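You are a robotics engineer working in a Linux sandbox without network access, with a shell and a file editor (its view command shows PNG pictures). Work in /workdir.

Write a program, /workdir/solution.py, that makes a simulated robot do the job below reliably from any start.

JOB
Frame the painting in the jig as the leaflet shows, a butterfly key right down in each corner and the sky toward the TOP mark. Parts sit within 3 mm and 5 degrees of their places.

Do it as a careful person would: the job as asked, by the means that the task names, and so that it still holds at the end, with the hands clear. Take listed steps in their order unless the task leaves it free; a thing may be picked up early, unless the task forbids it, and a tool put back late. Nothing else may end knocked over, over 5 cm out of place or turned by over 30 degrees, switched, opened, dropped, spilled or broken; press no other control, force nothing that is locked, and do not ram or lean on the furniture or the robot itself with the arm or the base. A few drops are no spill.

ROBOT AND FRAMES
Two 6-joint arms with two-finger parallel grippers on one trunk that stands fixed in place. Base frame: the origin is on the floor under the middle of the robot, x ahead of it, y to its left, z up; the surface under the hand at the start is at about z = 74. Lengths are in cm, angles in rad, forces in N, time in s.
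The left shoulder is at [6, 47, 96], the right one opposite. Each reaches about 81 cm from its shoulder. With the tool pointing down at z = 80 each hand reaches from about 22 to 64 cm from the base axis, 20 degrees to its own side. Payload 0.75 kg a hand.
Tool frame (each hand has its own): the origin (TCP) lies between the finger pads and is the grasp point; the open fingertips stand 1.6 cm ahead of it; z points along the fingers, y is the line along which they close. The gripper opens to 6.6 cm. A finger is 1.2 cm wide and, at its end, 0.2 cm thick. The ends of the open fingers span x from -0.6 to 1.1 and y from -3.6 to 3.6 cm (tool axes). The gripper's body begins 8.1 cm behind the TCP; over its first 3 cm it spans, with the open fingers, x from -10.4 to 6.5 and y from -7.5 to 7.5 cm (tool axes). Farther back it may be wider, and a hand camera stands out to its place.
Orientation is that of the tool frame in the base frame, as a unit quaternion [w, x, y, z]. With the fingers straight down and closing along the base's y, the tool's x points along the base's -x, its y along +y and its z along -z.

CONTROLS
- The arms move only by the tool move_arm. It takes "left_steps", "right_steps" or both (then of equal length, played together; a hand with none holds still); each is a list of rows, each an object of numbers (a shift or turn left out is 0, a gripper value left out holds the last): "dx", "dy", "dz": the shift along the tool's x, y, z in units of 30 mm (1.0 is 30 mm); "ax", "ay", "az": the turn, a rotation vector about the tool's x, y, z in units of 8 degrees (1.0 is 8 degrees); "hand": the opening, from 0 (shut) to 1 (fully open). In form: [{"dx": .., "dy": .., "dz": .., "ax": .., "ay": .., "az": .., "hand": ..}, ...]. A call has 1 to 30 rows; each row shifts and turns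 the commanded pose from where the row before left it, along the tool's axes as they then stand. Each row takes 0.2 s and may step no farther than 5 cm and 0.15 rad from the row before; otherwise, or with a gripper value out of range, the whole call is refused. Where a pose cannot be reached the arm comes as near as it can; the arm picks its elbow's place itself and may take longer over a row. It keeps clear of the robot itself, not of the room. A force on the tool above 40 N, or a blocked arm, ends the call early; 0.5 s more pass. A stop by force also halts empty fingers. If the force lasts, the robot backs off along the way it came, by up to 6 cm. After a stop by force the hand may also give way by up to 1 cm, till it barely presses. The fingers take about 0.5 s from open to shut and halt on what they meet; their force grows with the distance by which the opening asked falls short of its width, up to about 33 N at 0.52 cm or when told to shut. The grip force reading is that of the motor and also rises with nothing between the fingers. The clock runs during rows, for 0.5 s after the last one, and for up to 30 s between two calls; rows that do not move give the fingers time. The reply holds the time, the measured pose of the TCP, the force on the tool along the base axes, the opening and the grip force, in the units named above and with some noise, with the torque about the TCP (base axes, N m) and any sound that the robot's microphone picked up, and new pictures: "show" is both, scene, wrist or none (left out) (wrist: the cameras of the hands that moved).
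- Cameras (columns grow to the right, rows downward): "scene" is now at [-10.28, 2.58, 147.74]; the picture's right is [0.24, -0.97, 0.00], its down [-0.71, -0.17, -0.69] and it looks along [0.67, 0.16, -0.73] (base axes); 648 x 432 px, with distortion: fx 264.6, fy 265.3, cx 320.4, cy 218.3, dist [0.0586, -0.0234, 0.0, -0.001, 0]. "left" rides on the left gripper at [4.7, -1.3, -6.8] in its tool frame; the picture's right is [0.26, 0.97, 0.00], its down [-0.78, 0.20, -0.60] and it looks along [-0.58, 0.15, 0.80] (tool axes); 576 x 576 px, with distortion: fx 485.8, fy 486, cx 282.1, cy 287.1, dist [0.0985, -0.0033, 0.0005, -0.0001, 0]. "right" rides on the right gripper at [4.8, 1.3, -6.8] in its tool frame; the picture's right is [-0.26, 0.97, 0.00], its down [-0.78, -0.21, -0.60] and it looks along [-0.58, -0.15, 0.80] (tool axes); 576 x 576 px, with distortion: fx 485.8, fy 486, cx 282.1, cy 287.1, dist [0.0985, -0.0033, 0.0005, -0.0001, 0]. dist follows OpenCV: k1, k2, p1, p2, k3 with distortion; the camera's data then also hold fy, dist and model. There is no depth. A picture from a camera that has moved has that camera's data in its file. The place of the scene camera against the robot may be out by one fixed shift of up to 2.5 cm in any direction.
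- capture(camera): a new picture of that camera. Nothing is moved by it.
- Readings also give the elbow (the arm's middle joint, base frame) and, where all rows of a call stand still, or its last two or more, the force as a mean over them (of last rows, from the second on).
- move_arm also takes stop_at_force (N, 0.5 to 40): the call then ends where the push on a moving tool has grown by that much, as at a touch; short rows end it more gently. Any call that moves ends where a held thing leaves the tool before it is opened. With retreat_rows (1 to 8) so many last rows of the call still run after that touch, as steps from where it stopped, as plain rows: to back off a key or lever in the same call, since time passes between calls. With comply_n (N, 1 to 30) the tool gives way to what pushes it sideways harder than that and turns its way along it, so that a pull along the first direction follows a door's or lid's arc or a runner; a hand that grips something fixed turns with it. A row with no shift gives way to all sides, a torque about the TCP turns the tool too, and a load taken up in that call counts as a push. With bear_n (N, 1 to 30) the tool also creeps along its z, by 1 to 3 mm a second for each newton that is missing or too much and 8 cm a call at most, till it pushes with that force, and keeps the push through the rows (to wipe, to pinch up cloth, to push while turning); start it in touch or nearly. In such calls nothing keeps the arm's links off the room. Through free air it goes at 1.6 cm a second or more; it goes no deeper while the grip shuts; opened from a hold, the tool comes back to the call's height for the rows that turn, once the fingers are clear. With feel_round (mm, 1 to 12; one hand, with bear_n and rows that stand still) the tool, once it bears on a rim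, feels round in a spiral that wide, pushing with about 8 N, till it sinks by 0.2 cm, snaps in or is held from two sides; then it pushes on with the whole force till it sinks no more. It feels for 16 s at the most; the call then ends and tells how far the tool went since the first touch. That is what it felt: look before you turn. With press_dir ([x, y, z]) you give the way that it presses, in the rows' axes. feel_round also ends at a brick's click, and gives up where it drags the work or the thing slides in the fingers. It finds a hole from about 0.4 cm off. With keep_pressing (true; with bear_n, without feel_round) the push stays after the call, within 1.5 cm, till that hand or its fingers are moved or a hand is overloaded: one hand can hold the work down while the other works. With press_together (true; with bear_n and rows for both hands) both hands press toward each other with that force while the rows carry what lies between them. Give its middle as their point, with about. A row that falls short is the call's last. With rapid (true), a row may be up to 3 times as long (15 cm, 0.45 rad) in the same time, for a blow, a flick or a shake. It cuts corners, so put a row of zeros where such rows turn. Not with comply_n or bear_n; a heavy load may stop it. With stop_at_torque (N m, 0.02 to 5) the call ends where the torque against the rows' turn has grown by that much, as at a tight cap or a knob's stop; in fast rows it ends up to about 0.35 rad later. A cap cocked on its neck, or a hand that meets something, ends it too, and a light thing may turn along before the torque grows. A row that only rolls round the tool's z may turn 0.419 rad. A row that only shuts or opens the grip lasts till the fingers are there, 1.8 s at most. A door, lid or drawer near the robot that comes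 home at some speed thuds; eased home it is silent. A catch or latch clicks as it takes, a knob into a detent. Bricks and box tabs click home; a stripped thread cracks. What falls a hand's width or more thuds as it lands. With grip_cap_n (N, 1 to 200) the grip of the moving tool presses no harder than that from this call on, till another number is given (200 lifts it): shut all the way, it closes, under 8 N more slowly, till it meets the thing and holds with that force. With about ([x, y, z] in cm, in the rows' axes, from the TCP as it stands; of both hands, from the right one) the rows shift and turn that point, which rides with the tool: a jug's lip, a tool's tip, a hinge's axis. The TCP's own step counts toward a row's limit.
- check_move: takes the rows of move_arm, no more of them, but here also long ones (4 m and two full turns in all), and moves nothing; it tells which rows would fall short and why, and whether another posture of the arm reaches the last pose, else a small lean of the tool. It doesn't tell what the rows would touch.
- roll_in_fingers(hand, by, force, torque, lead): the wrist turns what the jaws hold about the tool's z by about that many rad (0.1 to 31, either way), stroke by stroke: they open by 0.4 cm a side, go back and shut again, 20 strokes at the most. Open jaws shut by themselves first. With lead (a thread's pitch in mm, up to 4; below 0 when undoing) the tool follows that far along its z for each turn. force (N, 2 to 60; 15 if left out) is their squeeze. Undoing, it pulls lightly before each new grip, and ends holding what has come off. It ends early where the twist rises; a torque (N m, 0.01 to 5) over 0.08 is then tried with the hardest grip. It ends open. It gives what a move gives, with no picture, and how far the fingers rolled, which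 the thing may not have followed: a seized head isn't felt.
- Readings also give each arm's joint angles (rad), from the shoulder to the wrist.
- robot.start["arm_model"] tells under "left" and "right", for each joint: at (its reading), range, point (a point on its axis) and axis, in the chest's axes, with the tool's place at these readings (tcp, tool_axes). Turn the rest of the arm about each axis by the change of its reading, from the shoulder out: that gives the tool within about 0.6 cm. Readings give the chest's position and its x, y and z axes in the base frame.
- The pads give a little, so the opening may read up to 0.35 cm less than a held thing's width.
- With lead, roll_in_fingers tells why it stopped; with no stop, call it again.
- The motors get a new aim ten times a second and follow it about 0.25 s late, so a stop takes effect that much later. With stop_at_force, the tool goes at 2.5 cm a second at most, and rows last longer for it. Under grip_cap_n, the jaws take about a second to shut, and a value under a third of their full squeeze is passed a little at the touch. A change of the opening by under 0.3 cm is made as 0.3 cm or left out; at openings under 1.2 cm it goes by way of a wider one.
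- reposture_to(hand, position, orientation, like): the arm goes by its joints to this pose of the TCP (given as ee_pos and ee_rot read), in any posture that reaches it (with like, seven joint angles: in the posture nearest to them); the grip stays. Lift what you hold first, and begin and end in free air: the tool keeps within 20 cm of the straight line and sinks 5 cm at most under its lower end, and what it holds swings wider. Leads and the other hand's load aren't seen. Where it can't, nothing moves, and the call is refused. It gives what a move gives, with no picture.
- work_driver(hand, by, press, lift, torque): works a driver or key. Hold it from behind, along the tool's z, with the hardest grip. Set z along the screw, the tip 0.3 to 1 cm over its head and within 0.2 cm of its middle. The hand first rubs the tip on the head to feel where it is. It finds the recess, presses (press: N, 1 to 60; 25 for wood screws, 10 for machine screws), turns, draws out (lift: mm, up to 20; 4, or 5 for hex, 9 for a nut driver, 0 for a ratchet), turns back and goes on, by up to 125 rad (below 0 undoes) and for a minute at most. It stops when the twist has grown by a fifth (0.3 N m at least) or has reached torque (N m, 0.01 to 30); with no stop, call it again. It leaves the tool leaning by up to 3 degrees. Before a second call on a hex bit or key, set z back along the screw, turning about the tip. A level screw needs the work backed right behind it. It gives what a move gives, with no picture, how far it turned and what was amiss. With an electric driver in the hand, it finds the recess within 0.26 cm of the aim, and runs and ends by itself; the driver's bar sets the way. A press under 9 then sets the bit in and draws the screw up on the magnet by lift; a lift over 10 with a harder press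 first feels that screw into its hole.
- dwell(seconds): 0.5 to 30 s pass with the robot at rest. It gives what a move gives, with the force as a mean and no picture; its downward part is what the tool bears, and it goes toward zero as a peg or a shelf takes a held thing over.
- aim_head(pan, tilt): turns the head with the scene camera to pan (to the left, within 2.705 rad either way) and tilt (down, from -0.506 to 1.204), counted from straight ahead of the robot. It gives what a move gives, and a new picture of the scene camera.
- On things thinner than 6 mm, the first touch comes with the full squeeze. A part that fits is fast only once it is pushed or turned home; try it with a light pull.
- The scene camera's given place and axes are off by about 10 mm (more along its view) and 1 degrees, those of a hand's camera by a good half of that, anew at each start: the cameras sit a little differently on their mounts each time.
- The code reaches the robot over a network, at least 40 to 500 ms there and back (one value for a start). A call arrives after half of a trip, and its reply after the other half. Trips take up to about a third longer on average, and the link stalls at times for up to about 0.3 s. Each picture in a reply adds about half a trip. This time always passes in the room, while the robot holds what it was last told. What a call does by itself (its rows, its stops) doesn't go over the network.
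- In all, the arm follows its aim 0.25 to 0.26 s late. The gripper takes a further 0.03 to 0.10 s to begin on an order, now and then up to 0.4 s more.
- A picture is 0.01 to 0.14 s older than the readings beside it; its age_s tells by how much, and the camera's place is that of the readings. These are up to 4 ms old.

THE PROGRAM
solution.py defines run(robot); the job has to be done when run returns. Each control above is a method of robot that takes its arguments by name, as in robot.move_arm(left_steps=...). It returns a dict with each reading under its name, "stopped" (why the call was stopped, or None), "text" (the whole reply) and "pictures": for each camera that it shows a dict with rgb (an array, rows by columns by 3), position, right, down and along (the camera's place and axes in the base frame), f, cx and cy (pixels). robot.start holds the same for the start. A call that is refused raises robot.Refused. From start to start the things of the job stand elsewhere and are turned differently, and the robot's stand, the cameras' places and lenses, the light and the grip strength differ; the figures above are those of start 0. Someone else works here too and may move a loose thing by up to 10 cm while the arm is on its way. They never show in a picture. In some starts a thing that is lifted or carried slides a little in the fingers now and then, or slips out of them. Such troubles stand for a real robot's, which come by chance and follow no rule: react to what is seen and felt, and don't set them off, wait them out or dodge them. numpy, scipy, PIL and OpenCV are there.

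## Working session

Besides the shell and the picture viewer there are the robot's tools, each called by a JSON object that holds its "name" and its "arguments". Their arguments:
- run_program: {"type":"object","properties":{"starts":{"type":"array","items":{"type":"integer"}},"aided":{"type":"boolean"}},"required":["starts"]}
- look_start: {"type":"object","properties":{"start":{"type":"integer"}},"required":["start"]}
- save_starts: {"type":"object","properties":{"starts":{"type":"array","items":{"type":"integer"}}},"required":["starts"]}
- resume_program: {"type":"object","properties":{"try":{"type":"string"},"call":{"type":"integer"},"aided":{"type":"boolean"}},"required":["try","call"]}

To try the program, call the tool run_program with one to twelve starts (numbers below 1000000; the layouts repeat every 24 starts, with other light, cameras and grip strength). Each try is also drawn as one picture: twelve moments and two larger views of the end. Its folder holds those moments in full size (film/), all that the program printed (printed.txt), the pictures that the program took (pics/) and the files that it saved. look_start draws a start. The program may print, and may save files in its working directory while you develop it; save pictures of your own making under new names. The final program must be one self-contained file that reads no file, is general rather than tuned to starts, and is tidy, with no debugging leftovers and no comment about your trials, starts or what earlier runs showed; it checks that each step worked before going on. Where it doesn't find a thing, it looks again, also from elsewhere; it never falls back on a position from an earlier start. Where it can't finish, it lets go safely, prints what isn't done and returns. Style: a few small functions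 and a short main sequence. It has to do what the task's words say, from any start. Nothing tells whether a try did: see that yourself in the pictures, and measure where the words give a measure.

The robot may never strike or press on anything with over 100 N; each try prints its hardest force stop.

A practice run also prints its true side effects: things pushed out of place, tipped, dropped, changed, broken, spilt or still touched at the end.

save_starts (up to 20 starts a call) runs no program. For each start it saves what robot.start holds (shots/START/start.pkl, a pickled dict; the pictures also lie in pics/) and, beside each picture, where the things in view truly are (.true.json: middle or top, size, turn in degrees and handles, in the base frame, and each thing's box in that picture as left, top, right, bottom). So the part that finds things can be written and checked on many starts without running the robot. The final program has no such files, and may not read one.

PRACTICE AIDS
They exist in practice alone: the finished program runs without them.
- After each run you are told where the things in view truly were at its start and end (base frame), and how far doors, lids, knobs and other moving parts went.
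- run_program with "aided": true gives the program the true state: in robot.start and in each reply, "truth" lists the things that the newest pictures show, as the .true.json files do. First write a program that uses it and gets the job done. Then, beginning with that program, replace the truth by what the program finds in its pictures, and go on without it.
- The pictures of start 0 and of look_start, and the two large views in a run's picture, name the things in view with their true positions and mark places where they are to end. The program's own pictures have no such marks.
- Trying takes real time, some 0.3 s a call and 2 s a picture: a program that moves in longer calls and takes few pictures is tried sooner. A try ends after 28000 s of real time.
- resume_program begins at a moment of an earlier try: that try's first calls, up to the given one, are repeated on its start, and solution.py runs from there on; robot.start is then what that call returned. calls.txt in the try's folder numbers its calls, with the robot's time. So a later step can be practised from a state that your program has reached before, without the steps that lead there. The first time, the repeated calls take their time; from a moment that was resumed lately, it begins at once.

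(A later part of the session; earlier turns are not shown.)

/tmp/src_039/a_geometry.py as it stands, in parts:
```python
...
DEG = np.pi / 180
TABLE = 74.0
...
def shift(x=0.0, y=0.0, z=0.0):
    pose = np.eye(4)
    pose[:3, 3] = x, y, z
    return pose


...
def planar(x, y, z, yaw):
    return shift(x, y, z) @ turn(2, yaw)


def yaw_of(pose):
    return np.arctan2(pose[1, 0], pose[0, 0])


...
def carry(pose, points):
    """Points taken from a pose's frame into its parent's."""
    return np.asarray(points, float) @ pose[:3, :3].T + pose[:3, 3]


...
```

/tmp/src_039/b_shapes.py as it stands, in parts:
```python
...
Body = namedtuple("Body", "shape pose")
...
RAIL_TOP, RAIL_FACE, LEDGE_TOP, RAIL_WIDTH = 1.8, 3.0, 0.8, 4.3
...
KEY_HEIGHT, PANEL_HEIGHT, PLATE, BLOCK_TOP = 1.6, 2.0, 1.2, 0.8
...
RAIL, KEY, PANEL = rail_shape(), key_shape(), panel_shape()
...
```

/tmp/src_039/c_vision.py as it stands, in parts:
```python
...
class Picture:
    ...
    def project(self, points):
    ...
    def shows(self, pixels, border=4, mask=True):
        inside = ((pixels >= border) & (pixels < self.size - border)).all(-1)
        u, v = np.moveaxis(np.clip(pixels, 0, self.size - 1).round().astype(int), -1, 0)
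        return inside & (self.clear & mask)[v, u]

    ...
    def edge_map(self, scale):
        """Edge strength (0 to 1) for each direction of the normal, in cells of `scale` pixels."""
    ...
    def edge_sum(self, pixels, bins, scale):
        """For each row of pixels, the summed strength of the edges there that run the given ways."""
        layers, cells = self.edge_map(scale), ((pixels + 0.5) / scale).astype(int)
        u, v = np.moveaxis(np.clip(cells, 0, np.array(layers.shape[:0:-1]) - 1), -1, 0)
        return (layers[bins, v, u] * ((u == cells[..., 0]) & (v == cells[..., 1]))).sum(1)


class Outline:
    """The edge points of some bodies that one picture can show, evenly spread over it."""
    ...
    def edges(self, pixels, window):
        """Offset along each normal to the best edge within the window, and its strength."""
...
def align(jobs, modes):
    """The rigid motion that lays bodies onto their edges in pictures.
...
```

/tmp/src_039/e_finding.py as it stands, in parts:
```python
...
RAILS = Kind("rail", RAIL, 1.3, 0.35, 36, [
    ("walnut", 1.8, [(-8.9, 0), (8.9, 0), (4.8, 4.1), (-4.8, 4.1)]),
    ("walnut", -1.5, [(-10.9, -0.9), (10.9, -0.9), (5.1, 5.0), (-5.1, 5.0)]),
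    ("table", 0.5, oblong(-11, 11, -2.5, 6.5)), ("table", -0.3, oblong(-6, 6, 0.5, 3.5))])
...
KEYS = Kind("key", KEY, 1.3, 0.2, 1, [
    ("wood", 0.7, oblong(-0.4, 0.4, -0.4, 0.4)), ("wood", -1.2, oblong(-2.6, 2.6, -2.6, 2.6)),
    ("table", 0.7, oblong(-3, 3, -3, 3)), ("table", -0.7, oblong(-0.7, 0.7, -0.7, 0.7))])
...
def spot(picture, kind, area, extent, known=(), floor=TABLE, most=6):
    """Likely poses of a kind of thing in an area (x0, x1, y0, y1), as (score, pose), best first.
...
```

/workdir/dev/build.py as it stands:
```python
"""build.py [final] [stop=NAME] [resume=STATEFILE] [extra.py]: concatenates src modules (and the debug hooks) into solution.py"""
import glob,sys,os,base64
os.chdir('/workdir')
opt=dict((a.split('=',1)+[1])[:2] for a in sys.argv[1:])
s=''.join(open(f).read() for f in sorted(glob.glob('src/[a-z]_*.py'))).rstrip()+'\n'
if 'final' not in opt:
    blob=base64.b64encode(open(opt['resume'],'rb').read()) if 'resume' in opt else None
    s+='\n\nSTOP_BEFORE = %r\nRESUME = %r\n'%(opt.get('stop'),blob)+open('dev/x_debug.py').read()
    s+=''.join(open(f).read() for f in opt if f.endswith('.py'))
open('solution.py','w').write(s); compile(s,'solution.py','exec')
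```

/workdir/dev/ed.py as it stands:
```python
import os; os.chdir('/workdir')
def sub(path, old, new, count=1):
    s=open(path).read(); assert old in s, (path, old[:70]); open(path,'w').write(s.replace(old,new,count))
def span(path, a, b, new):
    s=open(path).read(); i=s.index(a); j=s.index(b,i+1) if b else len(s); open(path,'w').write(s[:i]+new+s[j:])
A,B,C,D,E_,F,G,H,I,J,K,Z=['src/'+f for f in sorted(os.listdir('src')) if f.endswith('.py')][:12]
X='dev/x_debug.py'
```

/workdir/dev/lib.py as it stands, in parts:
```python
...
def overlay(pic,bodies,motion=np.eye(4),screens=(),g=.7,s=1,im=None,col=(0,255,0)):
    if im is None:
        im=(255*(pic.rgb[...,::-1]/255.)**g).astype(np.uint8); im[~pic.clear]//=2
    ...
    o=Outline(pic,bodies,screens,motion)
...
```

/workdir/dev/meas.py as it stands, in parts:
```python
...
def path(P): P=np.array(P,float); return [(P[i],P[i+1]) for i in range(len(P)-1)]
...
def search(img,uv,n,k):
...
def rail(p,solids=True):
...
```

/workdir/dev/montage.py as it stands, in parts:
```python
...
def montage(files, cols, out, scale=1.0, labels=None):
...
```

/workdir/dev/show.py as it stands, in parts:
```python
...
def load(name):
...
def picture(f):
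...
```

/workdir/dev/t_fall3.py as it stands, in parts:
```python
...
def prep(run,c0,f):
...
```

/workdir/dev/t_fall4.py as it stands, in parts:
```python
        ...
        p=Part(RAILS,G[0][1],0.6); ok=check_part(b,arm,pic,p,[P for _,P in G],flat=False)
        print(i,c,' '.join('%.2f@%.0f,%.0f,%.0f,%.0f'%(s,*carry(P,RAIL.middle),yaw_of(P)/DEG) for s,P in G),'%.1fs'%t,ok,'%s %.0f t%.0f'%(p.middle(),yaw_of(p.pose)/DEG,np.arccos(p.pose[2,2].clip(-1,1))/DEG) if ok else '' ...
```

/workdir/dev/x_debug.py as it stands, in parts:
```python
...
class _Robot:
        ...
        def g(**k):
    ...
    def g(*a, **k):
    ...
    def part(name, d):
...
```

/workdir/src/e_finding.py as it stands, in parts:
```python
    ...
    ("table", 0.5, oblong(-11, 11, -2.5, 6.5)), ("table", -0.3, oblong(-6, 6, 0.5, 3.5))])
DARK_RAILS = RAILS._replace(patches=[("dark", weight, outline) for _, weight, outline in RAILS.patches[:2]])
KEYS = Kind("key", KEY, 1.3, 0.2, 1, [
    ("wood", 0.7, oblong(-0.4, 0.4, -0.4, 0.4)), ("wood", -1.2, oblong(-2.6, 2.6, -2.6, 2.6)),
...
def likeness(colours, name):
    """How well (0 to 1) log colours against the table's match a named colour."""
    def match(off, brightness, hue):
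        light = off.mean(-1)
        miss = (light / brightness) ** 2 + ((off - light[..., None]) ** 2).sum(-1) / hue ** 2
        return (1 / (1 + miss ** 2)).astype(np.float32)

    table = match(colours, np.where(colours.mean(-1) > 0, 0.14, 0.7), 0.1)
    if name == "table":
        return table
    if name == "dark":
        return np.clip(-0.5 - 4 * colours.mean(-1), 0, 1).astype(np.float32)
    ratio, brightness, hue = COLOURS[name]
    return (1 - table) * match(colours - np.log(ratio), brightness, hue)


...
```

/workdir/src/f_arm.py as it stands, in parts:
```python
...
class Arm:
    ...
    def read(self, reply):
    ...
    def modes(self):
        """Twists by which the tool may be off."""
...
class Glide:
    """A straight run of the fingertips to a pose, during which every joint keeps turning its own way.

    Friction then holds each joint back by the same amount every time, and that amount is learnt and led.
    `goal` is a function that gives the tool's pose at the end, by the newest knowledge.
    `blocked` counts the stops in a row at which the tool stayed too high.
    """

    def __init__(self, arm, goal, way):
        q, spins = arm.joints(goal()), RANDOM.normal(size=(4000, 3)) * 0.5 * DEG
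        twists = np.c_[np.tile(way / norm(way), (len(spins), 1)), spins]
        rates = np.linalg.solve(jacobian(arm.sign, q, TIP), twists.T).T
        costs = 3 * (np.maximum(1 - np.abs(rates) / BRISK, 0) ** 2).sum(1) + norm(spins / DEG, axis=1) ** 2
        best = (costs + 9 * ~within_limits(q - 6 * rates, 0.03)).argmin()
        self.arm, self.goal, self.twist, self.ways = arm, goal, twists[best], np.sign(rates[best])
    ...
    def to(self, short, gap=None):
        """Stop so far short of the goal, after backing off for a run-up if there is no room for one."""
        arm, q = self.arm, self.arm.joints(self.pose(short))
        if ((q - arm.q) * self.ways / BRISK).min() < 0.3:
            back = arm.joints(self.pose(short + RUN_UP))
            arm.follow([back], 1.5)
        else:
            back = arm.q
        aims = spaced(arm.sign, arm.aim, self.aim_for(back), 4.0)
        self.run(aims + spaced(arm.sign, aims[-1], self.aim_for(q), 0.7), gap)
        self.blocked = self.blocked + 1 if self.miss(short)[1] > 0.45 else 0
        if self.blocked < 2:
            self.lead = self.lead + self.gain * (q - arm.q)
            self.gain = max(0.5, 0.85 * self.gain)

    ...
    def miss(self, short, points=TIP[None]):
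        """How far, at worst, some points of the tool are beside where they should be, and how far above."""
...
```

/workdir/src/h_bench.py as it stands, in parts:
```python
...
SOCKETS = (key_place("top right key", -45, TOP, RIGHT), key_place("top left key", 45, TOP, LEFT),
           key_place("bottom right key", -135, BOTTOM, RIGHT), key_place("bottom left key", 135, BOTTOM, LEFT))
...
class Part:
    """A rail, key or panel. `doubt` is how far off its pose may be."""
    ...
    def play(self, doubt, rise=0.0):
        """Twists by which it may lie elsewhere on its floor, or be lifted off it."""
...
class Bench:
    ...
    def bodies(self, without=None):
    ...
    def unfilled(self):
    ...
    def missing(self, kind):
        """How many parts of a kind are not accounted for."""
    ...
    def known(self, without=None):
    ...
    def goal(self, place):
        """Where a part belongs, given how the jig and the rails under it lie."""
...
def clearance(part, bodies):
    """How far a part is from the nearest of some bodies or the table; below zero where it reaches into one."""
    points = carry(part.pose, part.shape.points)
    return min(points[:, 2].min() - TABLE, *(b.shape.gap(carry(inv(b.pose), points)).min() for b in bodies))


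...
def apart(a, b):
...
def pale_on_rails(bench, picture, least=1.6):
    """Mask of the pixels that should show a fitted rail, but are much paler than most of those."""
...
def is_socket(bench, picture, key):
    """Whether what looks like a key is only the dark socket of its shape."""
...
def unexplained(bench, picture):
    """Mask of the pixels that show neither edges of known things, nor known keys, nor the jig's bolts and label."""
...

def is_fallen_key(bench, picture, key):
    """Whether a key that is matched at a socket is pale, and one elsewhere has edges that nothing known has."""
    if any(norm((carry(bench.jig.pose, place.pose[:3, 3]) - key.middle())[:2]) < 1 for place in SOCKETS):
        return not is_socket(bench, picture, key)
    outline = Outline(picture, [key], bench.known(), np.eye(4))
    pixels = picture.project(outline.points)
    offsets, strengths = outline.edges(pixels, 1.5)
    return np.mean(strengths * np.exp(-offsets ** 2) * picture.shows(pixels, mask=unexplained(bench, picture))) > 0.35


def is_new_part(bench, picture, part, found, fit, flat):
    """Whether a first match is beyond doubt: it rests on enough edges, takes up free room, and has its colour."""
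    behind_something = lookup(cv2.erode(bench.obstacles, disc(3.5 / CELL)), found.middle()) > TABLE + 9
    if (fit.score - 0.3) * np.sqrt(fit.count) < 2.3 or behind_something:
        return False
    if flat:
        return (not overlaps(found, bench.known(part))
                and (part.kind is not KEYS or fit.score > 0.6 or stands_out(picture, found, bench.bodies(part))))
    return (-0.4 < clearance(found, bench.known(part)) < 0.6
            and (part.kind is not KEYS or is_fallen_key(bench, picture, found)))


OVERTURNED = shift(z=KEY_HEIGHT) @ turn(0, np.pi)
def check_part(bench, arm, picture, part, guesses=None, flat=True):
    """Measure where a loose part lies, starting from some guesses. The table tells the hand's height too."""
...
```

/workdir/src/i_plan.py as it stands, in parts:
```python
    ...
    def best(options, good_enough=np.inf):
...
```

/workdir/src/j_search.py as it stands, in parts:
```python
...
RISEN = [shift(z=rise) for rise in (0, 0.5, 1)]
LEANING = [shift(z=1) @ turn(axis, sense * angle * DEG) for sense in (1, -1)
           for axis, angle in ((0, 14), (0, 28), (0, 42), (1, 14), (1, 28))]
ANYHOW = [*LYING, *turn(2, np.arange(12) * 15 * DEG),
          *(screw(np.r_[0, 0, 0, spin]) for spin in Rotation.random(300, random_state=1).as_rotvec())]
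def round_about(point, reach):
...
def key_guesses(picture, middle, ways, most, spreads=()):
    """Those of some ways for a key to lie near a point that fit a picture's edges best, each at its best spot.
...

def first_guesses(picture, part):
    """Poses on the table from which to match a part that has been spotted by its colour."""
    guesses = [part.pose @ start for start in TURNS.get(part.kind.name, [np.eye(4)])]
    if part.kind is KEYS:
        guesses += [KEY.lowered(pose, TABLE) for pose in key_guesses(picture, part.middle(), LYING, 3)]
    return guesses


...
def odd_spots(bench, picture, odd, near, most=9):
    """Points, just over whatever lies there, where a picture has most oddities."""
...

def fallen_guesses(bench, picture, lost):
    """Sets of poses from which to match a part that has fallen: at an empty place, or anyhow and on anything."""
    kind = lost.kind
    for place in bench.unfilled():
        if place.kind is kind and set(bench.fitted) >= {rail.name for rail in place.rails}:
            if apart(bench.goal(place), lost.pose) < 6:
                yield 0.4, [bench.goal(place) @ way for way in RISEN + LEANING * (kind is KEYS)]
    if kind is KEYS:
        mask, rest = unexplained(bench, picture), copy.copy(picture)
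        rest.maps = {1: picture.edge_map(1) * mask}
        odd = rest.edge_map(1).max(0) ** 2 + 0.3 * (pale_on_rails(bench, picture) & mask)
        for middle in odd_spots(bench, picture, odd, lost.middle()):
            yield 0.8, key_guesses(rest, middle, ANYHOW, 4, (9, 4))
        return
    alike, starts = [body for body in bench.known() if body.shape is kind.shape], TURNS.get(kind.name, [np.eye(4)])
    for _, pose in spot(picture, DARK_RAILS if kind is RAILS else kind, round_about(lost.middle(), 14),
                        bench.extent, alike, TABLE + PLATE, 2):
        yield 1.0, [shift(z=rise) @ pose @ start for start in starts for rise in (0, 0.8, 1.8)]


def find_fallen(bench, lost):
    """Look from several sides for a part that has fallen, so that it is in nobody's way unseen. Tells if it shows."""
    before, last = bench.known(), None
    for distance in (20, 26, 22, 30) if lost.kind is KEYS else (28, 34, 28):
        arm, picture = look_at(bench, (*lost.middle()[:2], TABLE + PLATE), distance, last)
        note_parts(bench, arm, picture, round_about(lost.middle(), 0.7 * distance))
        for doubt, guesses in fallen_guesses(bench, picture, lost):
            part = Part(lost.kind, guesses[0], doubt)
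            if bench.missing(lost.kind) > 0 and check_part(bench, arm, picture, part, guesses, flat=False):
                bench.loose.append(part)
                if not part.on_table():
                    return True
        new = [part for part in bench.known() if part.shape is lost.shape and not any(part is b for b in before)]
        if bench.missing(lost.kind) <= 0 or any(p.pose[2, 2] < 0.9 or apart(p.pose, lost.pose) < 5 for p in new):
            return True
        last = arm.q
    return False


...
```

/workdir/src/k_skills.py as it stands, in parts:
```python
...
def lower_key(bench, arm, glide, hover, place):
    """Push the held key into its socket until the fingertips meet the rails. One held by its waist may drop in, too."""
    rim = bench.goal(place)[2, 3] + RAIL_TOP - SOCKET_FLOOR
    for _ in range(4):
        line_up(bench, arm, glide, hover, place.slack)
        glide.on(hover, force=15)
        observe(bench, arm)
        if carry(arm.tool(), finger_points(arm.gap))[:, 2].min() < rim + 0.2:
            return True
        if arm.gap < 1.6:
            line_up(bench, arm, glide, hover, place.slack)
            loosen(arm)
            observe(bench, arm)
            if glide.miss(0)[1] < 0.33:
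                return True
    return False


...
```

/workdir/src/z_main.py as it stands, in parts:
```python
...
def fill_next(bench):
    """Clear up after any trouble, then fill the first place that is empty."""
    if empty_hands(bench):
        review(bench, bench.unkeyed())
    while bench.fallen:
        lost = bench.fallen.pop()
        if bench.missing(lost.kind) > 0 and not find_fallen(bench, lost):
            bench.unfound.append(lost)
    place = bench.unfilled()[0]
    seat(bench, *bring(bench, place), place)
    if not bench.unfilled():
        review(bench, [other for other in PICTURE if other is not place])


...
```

```bash
cd /workdir; python3 - <<'EOF'
import sys; sys.path.insert(0,'dev')
from ed import *
sub(J, '''def first_guesses(picture, part):
''', '''def rail_guesses(picture, near, most):
    """Those level poses of a rail near a point, on the plate or on other rails, that fit a picture's edges best."""
    across = np.arange(-10, 10.1, 0.5)
    steps = np.array(list(itertools.product(across, across, (0.3, RAIL_TOP))))

    def rated(yaw):
        pose = planar(*near[:2], TABLE + PLATE, yaw) @ shift(*-RAIL.middle[:2])
        outline = Outline(picture, [Body(RAIL, pose)], [], np.eye(4))
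        few = slice(None, None, 1 + len(outline.points) // 80)
        merits = picture.edge_sum(picture.project(outline.points[few] + steps[:, None]), outline.bins[few], 8)
        return merits.max() / (len(outline.bins[few]) + 10), shift(*steps[merits.argmax()]) @ pose

    return [pose for _, pose in sorted(map(rated, np.arange(0, 360, 5) * DEG), key=lambda rating: -rating[0])[:most]]


def first_guesses(picture, part):
''')
span(J, 'def fallen_guesses(', 'def find_fallen(', '''def fallen_guesses(bench, picture, lost):
    """Sets of poses from which to match a part that has fallen: at an empty place, or anyhow and on anything."""
    kind, near = lost.kind, lost.middle()
    for place in bench.unfilled():
        if place.kind is kind and set(bench.fitted) >= {rail.name for rail in place.rails}:
            if apart(bench.goal(place), lost.pose) < 6:
                yield 0.4, [bench.goal(place) @ way for way in RISEN + LEANING * (kind is KEYS)]
    mask, rest = unexplained(bench, picture), copy.copy(picture)
    rest.maps = {1: picture.edge_map(1) * mask}
    if kind is KEYS:
        odd = rest.edge_map(1).max(0) ** 2 + 0.3 * (pale_on_rails(bench, picture) & mask)
        for middle in odd_spots(bench, picture, odd, near):
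            yield 0.8, key_guesses(rest, middle, ANYHOW, 4, (9, 4))
    elif kind is RAILS:
        yield 0.6, rail_guesses(rest, near, 5)
    else:
        alike = [body for body in bench.known() if body.shape is PANEL]
        for _, pose in spot(picture, kind, round_about(near, 14), bench.extent, alike, TABLE + PLATE, 2):
            yield 1.0, [shift(z=rise) @ pose for rise in (0, 0.8, 1.8)]


''')
sub(E_, '''DARK_RAILS = RAILS._replace(patches=[("dark", weight, outline) for _, weight, outline in RAILS.patches[:2]])
''', '')
sub(E_, '''    if name == "dark":
        return np.clip(-0.5 - 4 * colours.mean(-1), 0, 1).astype(np.float32)
''', '')
sub(Z, '''        lost = bench.fallen.pop()
        if bench.missing(lost.kind) > 0 and not find_fallen(bench, lost):
            bench.unfound.append(lost)
''', '''        lost = bench.fallen.pop()
        bench.unfound.append(lost)
        if bench.missing(lost.kind) <= 0 or find_fallen(bench, lost):
            bench.unfound.remove(lost)
''')
sub(K, '''< rim + 0.2:
            return True
''', '''< rim + 0.2:
            return arm.held.pose[2, 3] < rim - 0.15
''')
sub(F, '''    `blocked` counts the stops in a row at which the tool stayed too high.
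''', '''    `blocked` grows with each stop in a row at which the tool stays too high; above 1, something holds it up.
''')
sub(F, '''        self.blocked = self.blocked + 1 if self.miss(short)[1] > 0.45 else 0
        if self.blocked < 2:
''', '''        above = self.miss(short)[1]
        self.blocked = self.blocked + min(above / 0.9, 0.6) if above > 0.25 else 0
        if self.blocked <= 1:
''')
EOF
cd dev; cat > t_fall5.py <<'EOF'
from t_fall3 import *
C=pickle.load(open('railcases.pkl','rb'))
for i in map(int,sys.argv[1:]):
    run,c0,pics=C[i]
    for c,f in pics[:3]:
        b,arm,pic=prep(run,c0,f); lost=b.fallen[-1]; t=time.time(); out=''
        for rnd in range(2):
            for n,(doubt,guesses) in enumerate(fallen_guesses(b,pic,lost)):
                p=Part(RAILS,guesses[0],doubt)
                if check_part(b,arm,pic,p,guesses,flat=False):
                    out+=' | %d: %s %.0f t%.0f'%(n,p.middle().round(1),yaw_of(p.pose)/DEG,np.arccos(p.pose[2,2].clip(-1,1))/DEG); b.loose.append(p); break
            else: break
        print(i,c,out,'%.0fs'%(time.time()-t),flush=True)
EOF
(python3 t_fall5.py 25 26 27 0 1 2 3 4 8 9 > /tmp/a.txt &  python3 t_fall5.py 11 12 14 15 16 17 18 19 20 21 22 23 24 > /tmp/b.txt; wait); cat /tmp/a.txt /tmp/b.txt
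```

```text
25 164  | 0: [45.1 -4.  77.8] -124 t0 8s
25 167  | 1: [45.  -4.  77.8] -125 t3 | 0: [44.3 -1.5 75.9] -89 t1 5s
26 169  | 1: [45.  -4.  77.8] -124 t1 | 0: [44.3 -1.5 75.8] -89 t0 6s
26 172  | 1: [45.1 -4.  77.8] -124 t1 | 0: [44.4 -1.5 76.2] -88 t1 5s
26 174  | 1: [45.  -4.  77.8] -124 t1 | 0: [44.3 -1.5 76.1] -89 t1 6s
27 218  | 1: [45.  -4.  77.8] -124 t1 | 0: [44.3 -1.5 75.9] -89 t1 6s
27 221  | 1: [45.  -4.  77.8] -124 t1 9s
0 73  | 0: [40.2  7.7 74.9] 91 t0 7s
1 123  | 0: [50.  18.6 74.9] -175 t0 | 0: [47.6 23.2 74.9] 8 t0 6s
2 109  | 0: [50.6  4.5 77.7] 178 t2 6s
3 116  | 0: [50.6  4.6 77.8] 178 t4 7s
4 512  | 0: [57.1 -1.  76. ] 89 t1 | 0: [57.2 -0.9 75.9] 90 t2 2s
8 60  | 1: [56.  -3.7 76. ] 110 t1 | 1: [56.  -3.6 76.1] 110 t2 9s
9 121  | 0: [45.9 -2.3 76. ] -90 t2 | 0: [45.9 -2.3 75.8] -90 t1 2s
11 118  | 0: [44.8 10.5 75.7] -65 t7 | 0: [41.  -2.  78.7] -90 t6 8s
12 193  | 0: [ 50.7 -10.9  76.3] 0 t14 | 0: [ 50.6 -11.   76.3] 0 t12 2s
14 120  | 0: [50.5  5.5 76.1] 91 t1 | 0: [50.5  5.5 76. ] 91 t1 8s
15 752  | 0: [50.3  5.5 76.5] 91 t4 | 0: [42.8 12.4 76. ] -179 t2 7s
16 906  | 0: [50.9  5.6 76.3] 93 t12 6s
16 909  | 0: [51.   5.6 76.3] 93 t12 | 0: [51.   5.6 76.3] 93 t12 2s
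17 1065  | 1: [37.1 -2.4 76.8] 9 t0 11s
17 1068  | 1: [37.2 -2.4 76.7] 9 t1 9s
18 1086  | 1: [37.3  1.6 76. ] -29 t0 | 1: [37.3  1.6 76. ] -29 t1 9s
19 689  4s
19 692  | 0: [50.1  5.8 75.9] 180 t1 5s
20 176  | 0: [33.9 12.  74.9] 11 t0 | 0: [49.9 -2.  76.2] 91 t1 6s
21 67  | 1: [46.2 -1.8 75.9] 106 t0 | 1: [46.2 -1.8 75.9] 105 t1 6s
21 69  | 1: [46.2 -1.9 76.2] 105 t2 | 1: [46.1 -2.  76.3] 105 t2 5s
21 71  | 1: [46.2 -1.8 75.9] 106 t1 5s
22 80  | 0: [36.9 -1.8 76.1] -91 t1 | 0: [36.9 -1.8 76. ] -90 t1 1s
23 190  | 0: [31.2 10.2 75.1] 88 t8 4s
24 311  | 0: [47.2 -8.5 76.2] -0 t12 | 0: [47.3 -8.5 76.4] -0 t13 1s
```

```bash
cd /workdir; python3 - <<'EOF'
import sys; sys.path.insert(0,'dev')
from ed import *
sub(H, '''    points = carry(part.pose, part.shape.points)
    return min(points''', '''    points = carry(part.pose, np.r_[part.shape.points, [solid.mean(0) for solid in part.shape.solids]])
    return min(points''')
EOF
cd dev; cat > t_fall6.py <<'EOF'
from t_fall3 import *
C=pickle.load(open('railcases.pkl','rb')); ims=[]
for i in map(int,sys.argv[1:]):
    run,c0,pics=C[i]; c,f=pics[0]
    b,arm,pic=prep(run,c0,f); lost=b.fallen[-1]
    mask,rest=unexplained(b,pic),copy.copy(pic); rest.maps={1:pic.edge_map(1)*mask}
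    G=rail_guesses(rest,lost.middle(),6)
    print(i,pic.anchored,list(b.fitted),lost.middle(),' '.join('%.0f,%.0f,%.0f,%.0f'%(*carry(P,RAIL.middle),yaw_of(P)/DEG) for P in G))
    ims.append(overlay(pic,b.known()))
montage(ims,3,'m.png',0.75,sys.argv[1:])
EOF
python3 t_fall6.py 14 15 11
```

```text
14 True ['top rail', 'bottom rail'] [46.93 18.35 80.32] 48,20,76,135 48,20,76,130 48,20,76,140 50,8,78,90 50,8,78,85 48,21,76,-45
15 True ['bottom rail', 'left rail', 'top rail'] [44.99 14.58 80.65] 43,13,76,180 43,13,76,-175 50,6,76,90 42,21,76,10 50,6,76,95 42,13,78,175
11 True ['top rail', 'bottom rail'] [45.   10.16 79.28] 45,10,76,-65 44,11,76,-60 45,10,76,-70 44,12,76,-55 46,7,76,115 40,0,78,-80
```

View /workdir/dev/m.png

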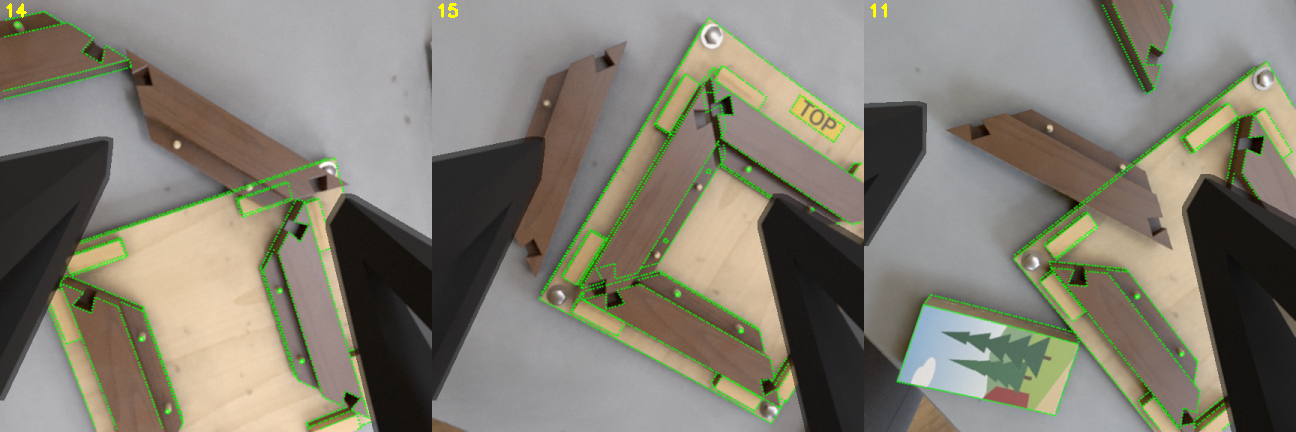

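```bash
cd /workdir; python3 - <<'EOF'
import sys; sys.path.insert(0,'dev')
from ed import *
sub(J, '''        yield 0.6, rail_guesses(rest, near, 5)
''', '''        for guess in rail_guesses(rest, near, 5):
            yield 0.6, [guess]
''')
EOF
cd dev; cat > t_fall5.py <<'EOF'
from t_fall3 import *
C=pickle.load(open('railcases.pkl','rb'))
def novelty(bench,picture,key):
    outline = Outline(picture, [key], bench.known(), np.eye(4))
    pixels = picture.project(outline.points)
    offsets, strengths = outline.edges(pixels, 1.5)
    return np.mean(strengths * np.exp(-offsets ** 2) * picture.shows(pixels, mask=unexplained(bench, picture)))
for i in map(int,sys.argv[1:]):
    run,c0,pics=C[i]
    for c,f in pics[:3]:
        b,arm,pic=prep(run,c0,f); lost=b.fallen[-1]; t=time.time(); out=''
        for rnd in range(3):
            for n,(doubt,guesses) in enumerate(fallen_guesses(b,pic,lost)):
                p=Part(RAILS,guesses[0],doubt)
                if check_part(b,arm,pic,p,guesses,flat=False):
                    out+=' | %d: %s %.0f t%.0f N%.2f'%(n,p.middle().round(1),yaw_of(p.pose)/DEG,np.arccos(p.pose[2,2].clip(-1,1))/DEG,novelty(b,pic,p)); b.loose.append(p); break
            else: break
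        print(i,c,out,flush=True)
EOF
(python3 t_fall5.py 25 26 27 0 1 2 3 4 8 9 > /tmp/a.txt &  python3 t_fall5.py 11 12 14 15 16 17 18 19 20 21 22 23 24 > /tmp/b.txt; wait); cat /tmp/a.txt /tmp/b.txt
```

```text
25 164  | 0: [45.1 -4.  77.8] -124 t0 N0.52
25 167  | 1: [45.  -4.  77.8] -125 t4 N0.64 | 0: [44.3 -1.5 75.8] -89 t0 N0.30
26 169  | 1: [45.  -4.  77.8] -124 t1 N0.64 | 0: [44.3 -1.5 75.8] -89 t0 N0.32
26 172  | 1: [45.1 -4.  77.8] -124 t1 N0.62 | 0: [44.4 -1.5 76.2] -88 t1 N0.37
26 174  | 1: [45.  -4.  77.8] -124 t1 N0.62 | 0: [44.3 -1.5 75.9] -89 t1 N0.37
27 218  | 1: [45.  -4.1 77.8] -124 t1 N0.66 | 0: [44.3 -1.5 75.8] -89 t1 N0.50
27 221  | 1: [45.  -4.  77.8] -124 t1 N0.66
0 73  | 0: [40.2  7.7 74.9] 91 t0 N0.44
1 123  | 0: [50.  18.6 74.9] -175 t0 N0.55
2 109  | 0: [50.6  4.5 77.7] 178 t2 N0.50
3 116  | 3: [50.7  4.6 77.9] 177 t4 N0.71
4 512  | 0: [57.1 -1.  76. ] 89 t0 N0.69
8 60  | 1: [56.  -3.7 76. ] 110 t2 N0.84
9 121  | 0: [45.9 -2.3 76. ] -90 t2 N0.57
11 118  | 0: [44.8 10.5 75.7] -65 t6 N0.66
12 193  | 0: [ 50.7 -10.9  76.4] 0 t14 N0.61
14 120  | 0: [47.9 20.  76.2] 133 t8 N0.55
15 752  | 3: [42.2 21.2 74.9] 10 t0 N0.44
16 906  | 0: [50.9  5.6 76.4] 93 t12 N0.68
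16 909  | 0: [51.   5.6 76.3] 93 t12 N0.71
17 1065  | 1: [37.1 -2.4 76.8] 9 t0 N0.74
17 1068  | 1: [37.2 -2.4 76.7] 9 t0 N0.58
18 1086  | 1: [37.3  1.6 76. ] -29 t0 N0.85
19 689 
19 692 
20 176  | 0: [33.9 12.  74.9] 11 t0 N0.45
21 67  | 1: [46.2 -1.8 75.9] 106 t1 N0.79
21 69  | 1: [46.2 -1.9 76.2] 105 t2 N0.61
21 71  | 1: [46.2 -1.8 75.9] 106 t1 N0.79
22 80  | 0: [36.9 -1.8 76.1] -91 t1 N0.56
23 190  | 0: [31.2 10.2 75.1] 88 t8 N0.72
24 311  | 0: [47.3 -8.5 76.2] -0 t12 N0.57
```

```bash
cd /workdir; python3 - <<'EOF'
import sys; sys.path.insert(0,'dev')
from ed import *
span(H, 'def is_fallen_key(', 'def is_new_part(', '''def own_edges(bench, picture, body):
    """The share of a body's outline that lies on edges which nothing known accounts for."""
    outline = Outline(picture, [body], bench.known(), np.eye(4))
    pixels = picture.project(outline.points)
    offsets, strengths = outline.edges(pixels, 1.5)
    return np.mean(strengths * np.exp(-offsets ** 2) * picture.shows(pixels, mask=unexplained(bench, picture)))


def is_fallen_key(bench, picture, key):
    """Whether a key that is matched at a socket is pale, and one elsewhere has edges of its own."""
    if any(norm((carry(bench.jig.pose, place.pose[:3, 3]) - key.middle())[:2]) < 1 for place in SOCKETS):
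        return not is_socket(bench, picture, key)
    return own_edges(bench, picture, key) > 0.35


''')
sub(H, '''            and (part.kind is not KEYS or is_fallen_key(bench, picture, found)))
''', '''            and (part.kind is not KEYS or is_fallen_key(bench, picture, found))
            and (part.kind is not RAILS or own_edges(bench, picture, found) > 0.2))
''')
EOF
cd dev; python3 - <<'EOF'
from t_fall3 import *
C=pickle.load(open('railcases.pkl','rb'))
run,c0,pics=C[19]; b,arm,pic=prep(run,c0,pics[1][1]); lost=b.fallen[-1]
print(list(b.fitted),[(p.kind.name,p.middle()) for p in b.loose])
doubt,G=next(fallen_guesses(b,pic,lost)); g=Part(RAILS,G[0],doubt)
fit=align([(pic,[g],b.bodies())],np.r_[arm.modes(),g.play(.4,.4)]); f=Part(RAILS,fit.motion@g.pose,.4)
print(fit.score,fit.count,[round(clearance(f,[k]),2) for k in b.known()],own_edges(b,pic,f))
EOF
cd ..; ls runs/041_start165/state_*; python3 dev/build.py resume=runs/041_start165/state_162.pkz
```

```text
['top rail', 'right rail', 'top right key', 'bottom rail', 'top left key', 'bottom right key', 'bottom left key'] [('spruce panel', array([ 37.6, -16. ,  75. ])), ('barn panel', array([50.14,  2.08, 77.24]))]
0.5449004697384375 131 [np.float64(-0.38), np.float64(0.13), np.float64(0.82), np.float64(0.82), np.float64(-0.09), np.float64(-0.06), np.float64(0.82), np.float64(-0.02), np.float64(-0.07)] 0.06547861482825999
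runs/041_start165/state_101.pkz
runs/041_start165/state_125.pkz
runs/041_start165/state_162.pkz
runs/041_start165/state_167.pkz
runs/041_start165/state_216.pkz
runs/041_start165/state_27.pkz
runs/041_start165/state_650.pkz
runs/041_start165/state_74.pkz
```

{"name": "resume_program", "arguments": {"try": "041_start165", "call": 162}}

```text
start 165: the program ran to its end; ended at 1272 s after 507 calls; force stops 0; side effects: none; picture: runs/042_start165/film.png
truly, at the start (base frame, cm): walnut rail middle [47.1, 14.6, 74.9], turned -6.0 degrees; butterfly key middle [53.6, -19.6, 74.8], turned 80.0 degrees; walnut rail middle [39.5, 26.7, 74.9], turned -14.0 degrees; butterfly key middle [57.4, -22.1, 74.8], turned 133.0 degrees; walnut rail middle [42.0, 36.1, 74.9], turned -4.0 degrees; butterfly key middle [50.5, -25.1, 74.8], turned -62.0 degrees; walnut rail middle [60.1, 29.9, 74.9], turned -112.0 degrees; butterfly key middle [73.7, -33.7, 74.8], turned -122.0 degrees; barn panel middle [35.0, -33.5, 75.0], turned 136.0 degrees; spruce panel middle [37.9, -16.6, 75.0], turned -118.0 degrees; floor slat middle [40.7, 44.3, 74.7], turned -1.0 degrees; floor slat middle [40.7, 50.9, 74.7], turned 1.0 degrees; carrier end middle [56.0, 50.5, 81.5], turned -180.0 degrees; floor slat middle [40.7, 57.5, 74.7], turned 0.0 degrees
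truly, at the end (base frame, cm): walnut rail middle [43.2, -2.0, 76.1], turned -90.0 degrees; walnut rail middle [57.1, -2.0, 76.1], turned 89.0 degrees; butterfly key middle [42.6, 5.6, 76.6], turned -136.0 degrees; walnut rail middle [50.1, -9.0, 76.1], turned 0.0 degrees; walnut rail middle [50.2, 4.9, 76.1], turned 180.0 degrees; butterfly key middle [42.5, -9.6, 76.6], turned 133.0 degrees; barn panel middle [50.1, 1.1, 77.0], turned -90.0 degrees; spruce panel middle [50.1, -5.1, 77.0], turned -90.0 degrees; floor slat middle [40.7, 50.9, 74.7], turned 1.0 degrees; floor slat middle [40.7, 44.3, 74.7], turned -1.0 degrees; floor slat middle [40.7, 57.5, 74.7], turned 0.0 degrees; bit holder middle [36.7, 65.5, 74.8], turned 0.0 degrees; handle key middle [38.1, 74.2, 77.3], turned 0.0 degrees; carrier end middle [56.0, 50.5, 81.5], turned -180.0 degrees; slotted stand middle [35.7, 80.6, 74.9], turned -90.0 degrees; carrier divider middle [33.3, 83.0, 76.4], turned 0.0 degrees
At the bottom right key: the right hand cannot reach there
At the spruce panel: the spruce panel does not sit right
```

```bash
cd /workdir; for r in 042_start165 041_start156; do f=runs/$r/log.txt; n=$(grep -n "cannot reach" $f | head -1 | cut -d: -f1); sed -n "$((n-45)),$((n+1))p" $f | sed 's/  */ /g' | grep -v "align" | cut -c1-150 | tail -14; echo; n=$(grep -n "#### fill spruce" $f | head -1 | cut -d: -f1); sed -n "$n,\$p" $f | sed 's/  */ /g' | grep "put \|=line_up\|let_go\|=on\|misfit\|press\|bear\|pick\|####" | cut -c1-150; echo; done
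```

```text
 [375] =to r 1.6 off [-0.13 -0.01 -0.14] [ 0. 0.1 -0.1] F[-8. -2. 2.]
 [377] =to r 1.6 off [ 0.13 -0.03 0.07] [ 0.3 -0.1 0. ] F[-9. -2. 2.]
 [379] =to r 1.6 off [ 0.08 -0.06 0.05] [-0.3 0.1 -0.2] F[-8. -2. 2.]
 [379] on r 1.6 off [ 0.08 -0.06 0.05] [-0.3 0.1 -0.2] F[-8. -2. 2.]
 [380] =on r 0.0 off [-0.06 0.05 -0.07] [-0.2 -0.1 -0.1] F[-8. -3. 2.]
 [381] =fingers_to 0.00 -> 2.09
[382] put table (55.00 -28.00 74.00 y-135.0 t0.0)
 [385] =route r q[0.14 1.11 0.71 0.57 1.77 1.02] miss [ 1. 8. 7. -3. 0. -1.]
 [388] =to r 2.2 off [ 0.09 -0.03 0.17] [ 0. -0.2 0.3] F[-9. -1. 2.]
 [390] =to r 1.0 off [ 0.14 -0.07 0.17] [ 0.2 -0.6 -0.1] F[1. 0. 1.]
 [391] =line_up (55.12 -28.00 75.19 y-134.7 t0.6) truth []
 [391] on r 1.0 off [0.11 0. 0.19] [ 0.5 -0.5 0.1] F[1. 0. 1.]
 [391] TROUBLE the right hand cannot reach there
[391] #### fill bottom right key t=789 real=481

[566] #### fill spruce panel t=1103 real=822
[568] pick right spruce panel (39.21 -16.12 74.00 y-26.3 t0.0) tilt -18 x 0.3 w 5.8 h 1.6
 [574] =on r 0.0 off [ 0.03 -0.07 0.08] [0.2 0.3 0.1] F[1. 1. 0.]
[576] put spruce panel (51.13 -4.32 76.00 y1.1 t0.0)
 [589] =line_up (51.20 -4.30 77.30 y1.1 t0.4) truth []
 [590] =on r 0.0 off [0.15 0.07 0.15] [ 0. -0.3 0.1] F[-4. -5. 2.]
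 [590] let_go (51.25 -4.27 76.79 y1.2 t0.3)
[593] =misfit [0.33 0.94] off (0.31 0.07 0.77 y0.2 t1.6) []
[593] press 14 [51.4 -4.27 78.77]
 [603] =on r 0.0 off [ 0.19 0.09 -0.01] [ 0. -0.2 0.1] F[3. 3. 7.]
 [603] bear 14 [51.59 -4.18 78.76]
 [605] =bear 78.71 [51.57 -4.18 78.76]
[608] =misfit [0.28 0.86] off (0.26 0.06 0.70 y0.2 t1.5) []
[608] press 20 [51.35 -4.26 78.7 ]
 [616] =on r 0.0 off [ 0.03 -0.07 0.05] [ 0.3 -0.1 0. ] F[2. 2. 8.]
 [616] bear 20 [51.38 -4.33 78.75]
 [618] =bear 78.69 [51.39 -4.34 78.78]
[621] =misfit [0.26 0.83] off (0.24 0.06 0.67 y0.2 t1.5) []
[621] #### fill spruce panel t=1193 real=923
[621] =misfit [0.26 0.83] off (0.24 0.06 0.67 y0.2 t1.5) []
[621] pick right spruce panel (51.39 -4.25 76.67 y1.3 t1.5) tilt -18 x 0.3 w 5.8 h 1.8
 [631] =on r 0.0 off [-0. -0.05 -0.07] [0.1 0.1 0. ] F[1. 1. 1.]
[633] put spruce panel (51.15 -4.32 76.00 y1.1 t0.0)
 [646] =line_up (51.13 -4.30 77.08 y1.1 t0.4) truth []
 [647] =on r 0.0 off [ 0.04 -0.01 0.09] [ 0.3 -0.1 0. ] F[-4. -5. 2.]
 [647] let_go (51.15 -4.31 76.74 y1.2 t0.3)
[650] =misfit [0.34 0.47] off (0.31 0.04 0.40 y0.1 t0.7) []
[650] press 14 [51.42 -4.29 78.4 ]
 [661] =on r 0.0 off [ 0.04 0.04 -0.1 ] [ 0.1 -0.2 -0. ] F[ 1. -1. 1.]
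 [661] bear 14 [51.47 -4.24 78.29]
 [663] =bear 77.94 [51.39 -4.36 77.98]
 [667] =misfit [0.07 0. ] off (-0.01 0.07 0.00 y-0.0 t0.0) []
[669] #### end t=1272 real=1004

 [322] =fingers_to 0.00 -> 1.00
[323] put bottom left key (32.16 15.74 75.80 y45.2 t0.0)
 [325] =route r q[ 1.24 0.98 0.87 -0.36 0.72 0.69] miss [ -7. 4. -6. 11. 10. -11.]
 [328] =to r 2.0 off [0.06 0.08 0.17] [ 0.5 -0.2 -0.1] F[-2. -6. 1.]
 [331] =to r 0.8 off [-0.01 -0.05 -0.01] [-0.1 0.2 -0.1] F[-2. -6. 2.]
 [334] =to r 0.8 off [ 0.06 0.01 -0.02] [-0.1 0.1 0. ] F[-2. -8. 2.]
 [335] TROUBLE the right hand cannot reach there
[335] #### fill bottom left key t=712 real=864

[451] #### fill spruce panel t=994 real=1227
[451] pick right spruce panel (34.41 -12.35 74.00 y-11.2 t0.0) tilt -18 x 0.3 w 5.8 h 1.6
 [458] =on r 0.0 off [-0.01 -0.01 0.01] [ 0. 0. -0.1] F[0. 1. 1.]
[460] put spruce panel (39.81 5.21 76.00 y0.1 t0.0)
 [467] =line_up (39.90 5.19 77.30 y-0.2 t0.5) truth []
 [468] =on r 0.0 off [0.18 0.15 0.14] [ 0.5 -0.1 -0.1] F[-2. -6. 0.]
 [468] let_go (39.99 5.40 76.79 y0.0 t0.5)
[471] =misfit [0.28 0.82] off (0.24 0.09 0.67 y-0.3 t1.3) []
[471] press 14 [40.02 5.31 78.67]
 [477] =on r 0.0 off [ 0.22 0.11 -0.04] [ 0.4 -0.2 0. ] F[1. 3. 8.]
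 [477] bear 14 [40.25 5.42 78.63]
 [479] =bear 78.58 [40.26 5.44 78.62]
[482] =misfit [0.27 0.87] off (0.22 0.14 0.66 y-0.1 t1.9) []
[482] press 20 [39.99 5.37 78.66]
 [490] =on r 0.0 off [ 0.1 -0.03 -0.02] [ 0.1 -0.3 -0. ] F[-2. -4. 4.]
 [490] bear 20 [40.09 5.34 78.64]
 [492] =bear 78.57 [40.07 5.39 78.65]
[495] =misfit [0.29 0.88] off (0.23 0.16 0.67 y-0.1 t1.9) []
[495] #### fill spruce panel t=1078 real=1302
[495] =misfit [0.29 0.88] off (0.23 0.16 0.67 y-0.1 t1.9) []
[495] pick left spruce panel (40.06 5.40 76.67 y0.0 t1.9) tilt -10 x -0.2 w 5.8 h 1.8
 [503] =on l 0.0 off [0.06 0.05 0.05] [-0.2 0. 0.1] F[-4. 6. 1.]
[505] put spruce panel (39.84 5.21 76.00 y0.3 t0.0)
 [516] =line_up (39.84 5.23 77.15 y0.0 t0.2) truth []
 [517] =on l 0.0 off [0.06 0.04 0.03] [ 0.1 -0.3 -0.2] F[ 0. -0. 2.]
 [517] let_go (39.90 5.28 76.68 y0.1 t0.3)
[520] =misfit [0.09 0. ] off (0.00 -0.03 0.00 y-0.6 t0.0) []
 [521] =misfit [0.13 0. ] off (-0.10 0.08 0.00 y0.0 t0.0) []
[523] #### end t=1136 real=1356
```

```bash
cd /workdir; cat > dev/t_panel.py <<'EOF'
import glob,re,sys
import numpy as np
N=r'([-\d.]+)'
for name in ('barn','spruce'):
  rows=[]
  for f in sorted(sum((glob.glob('runs/%s_*/log.txt'%r) for r in sys.argv[1:]),[])):
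    t=open(f).read()
    for m in re.finditer(r'pick (\w+) %s panel [^\n]*tilt (\S+) x (\S+)[^\n]*\n((?:(?!\] pick ).)*?)\] put %s panel \(%s %s [^\n]*\n(.*?)(?=\n *\[\d+\] (?:put|####))'%(name,name,N,N),t,re.S):
        body=m[7]; lu=re.findall(r'=line_up \(%s %s'%(N,N),body); g=re.search(r'let_go \(%s %s %s'%(N,N,N),body)
        on=re.findall(r'\] on \w \S+ off \[ *%s +%s'%(N,N),body); on2=re.findall(r'=on \w \S+ off \[ *%s +%s +%s'%(N,N,N),body.split('let_go')[0])
        k=re.search(r'=misfit \[[^\]]*\] off \(%s %s %s'%(N,N,N),body)
        if not(g and k): continue
        rows.append((f[5:17].replace('_start','_'),m[1][0],m[2],m[3],*on[0],*on2[-1],k[1],k[2],k[3],len(re.findall(r'\] press ',body))))
  A=np.array([[float(v) for v in r[4:]] for r in rows]); print(name,len(rows),'mean',A.mean(0).round(2),'sd',A.std(0).round(2))
  for r in rows:
      if r[-1]: print('  ',*r)
EOF
python3 dev/t_panel.py 033 035 036 039 041 042
```

```text
barn 41 mean [ 0.    0.   -0.02 -0.   -0.06  0.01 -0.01  0.01  0.02] sd [0.05 0.06 0.07 0.07 0.08 0.05 0.09 0.06 0.15]
   039_147 r -40 0.6 0.06 0.01 0.09 0.1 0. 0.11 0.42 0.37 1
spruce 45 mean [-0.01  0.01  0.    0.03  0.03  0.16  0.04  0.24  0.73] sd [0.05 0.07 0.08 0.08 0.11 0.14 0.05 0.21 0.53]
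   033_108 r -18 0.3 -0.07 0.12 -0.11 0.06 0.07 0.32 0.05 0.37 1
   033_112 r -10 0.2 -0.02 0.01 0.09 0.03 0.18 0.20 0.05 0.21 1
   033_114 r -18 0.3 -0.02 -0.14 -0. -0.03 -0.12 0.06 0.19 0.47 1
   033_97/ r -10 -1.3 0.05 0.06 0.03 0.14 0.19 0.32 0.03 0.61 1
   035_118 r -10 0.2 -0.07 -0.07 -0.1 0.01 0.07 0.28 0.06 0.18 1
   035_120 r -30 0.5 -0.04 0. 0. 0.04 0.07 0.13 0.07 0.22 1
   035_122 r -10 -1.3 0.06 -0.02 -0.1 -0.03 -0.04 0.23 0.09 0.28 1
   035_137 r -18 0.3 -0.01 0.03 -0.06 -0.06 0.01 0.32 -0.02 0.39 1
   036_140 r -18 0.3 -0.05 -0.05 -0. 0.08 0.15 0.23 -0.01 0.25 1
   036_142 r -10 0.2 -0.06 -0.03 0.01 0.08 0.15 0.23 0.01 0.16 1
   036_145 r -10 -1.3 -0.06 -0.02 -0.04 0.02 0.11 0.19 0.07 0.24 1
   036_146 r -10 -1.3 0.05 -0.03 0.07 0.07 -0.02 0.32 0.06 0.35 1
   036_158 r -18 0.3 -0.01 0.05 -0.04 0. -0.07 0.22 0.04 0.22 1
   039_147 r -18 0.3 -0.01 -0.07 0.06 -0.04 -0.09 0.11 -0.05 0.17 1
   039_148 r -18 0.3 0.06 -0.05 -0. 0.1 -0.07 0.09 0.01 0.13 1
   039_149 r -10 0.2 -0.05 0.01 -0.16 -0.03 -0.05 0.24 -0.00 0.25 1
   039_150 r -18 0.3 -0.01 0.12 0.1 0.16 0.12 0.35 0.03 0.42 1
   039_151 r -10 0.2 -0. -0.07 0.07 -0.05 0.03 0.01 0.07 0.38 1
   039_152 r -18 0.3 -0.01 0.1 0.03 0.19 0.23 0.37 0.10 0.56 1
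   039_153 r -18 0.3 0.08 -0.06 0.12 0.14 -0.11 0.09 0.03 0.17 1
   039_154 r -10 -0.2 -0.1 -0.04 -0.16 -0.08 0.01 -0.19 0.12 0.19 1
   039_162 r -18 0.3 0.02 0.09 0.17 0.1 0.2 0.33 0.10 0.63 1
   041_155 r -18 0.3 0.02 0.12 0.16 0.07 0.13 0.34 0.05 0.50 1
   041_156 r -18 0.3 0.09 -0.01 0.18 0.15 0.14 0.24 0.09 0.67 2
   041_157 r -18 0.3 -0.02 0.07 0.03 0.01 -0.01 0.22 0.09 0.23 1
   041_159 r -18 0.3 0.05 0.06 -0.03 -0.06 -0.1 0.31 0.05 0.40 1
   041_161 r -18 0.3 0.01 0.09 -0.02 0.03 -0.12 0.27 0.06 0.43 1
   041_163 r -18 0.3 -0.07 -0.01 -0.04 0.03 -0.03 0.00 0.13 0.20 1
   041_166 r -10 0.2 -0.09 -0.02 -0.04 0.15 0.18 0.30 0.07 0.35 1
   042_165 r -18 0.3 0.1 0.08 0.15 0.07 0.15 0.31 0.07 0.77 2
   042_165 r -18 0.3 0.02 0.05 0.04 -0.01 0.09 0.31 0.04 0.40 1
```

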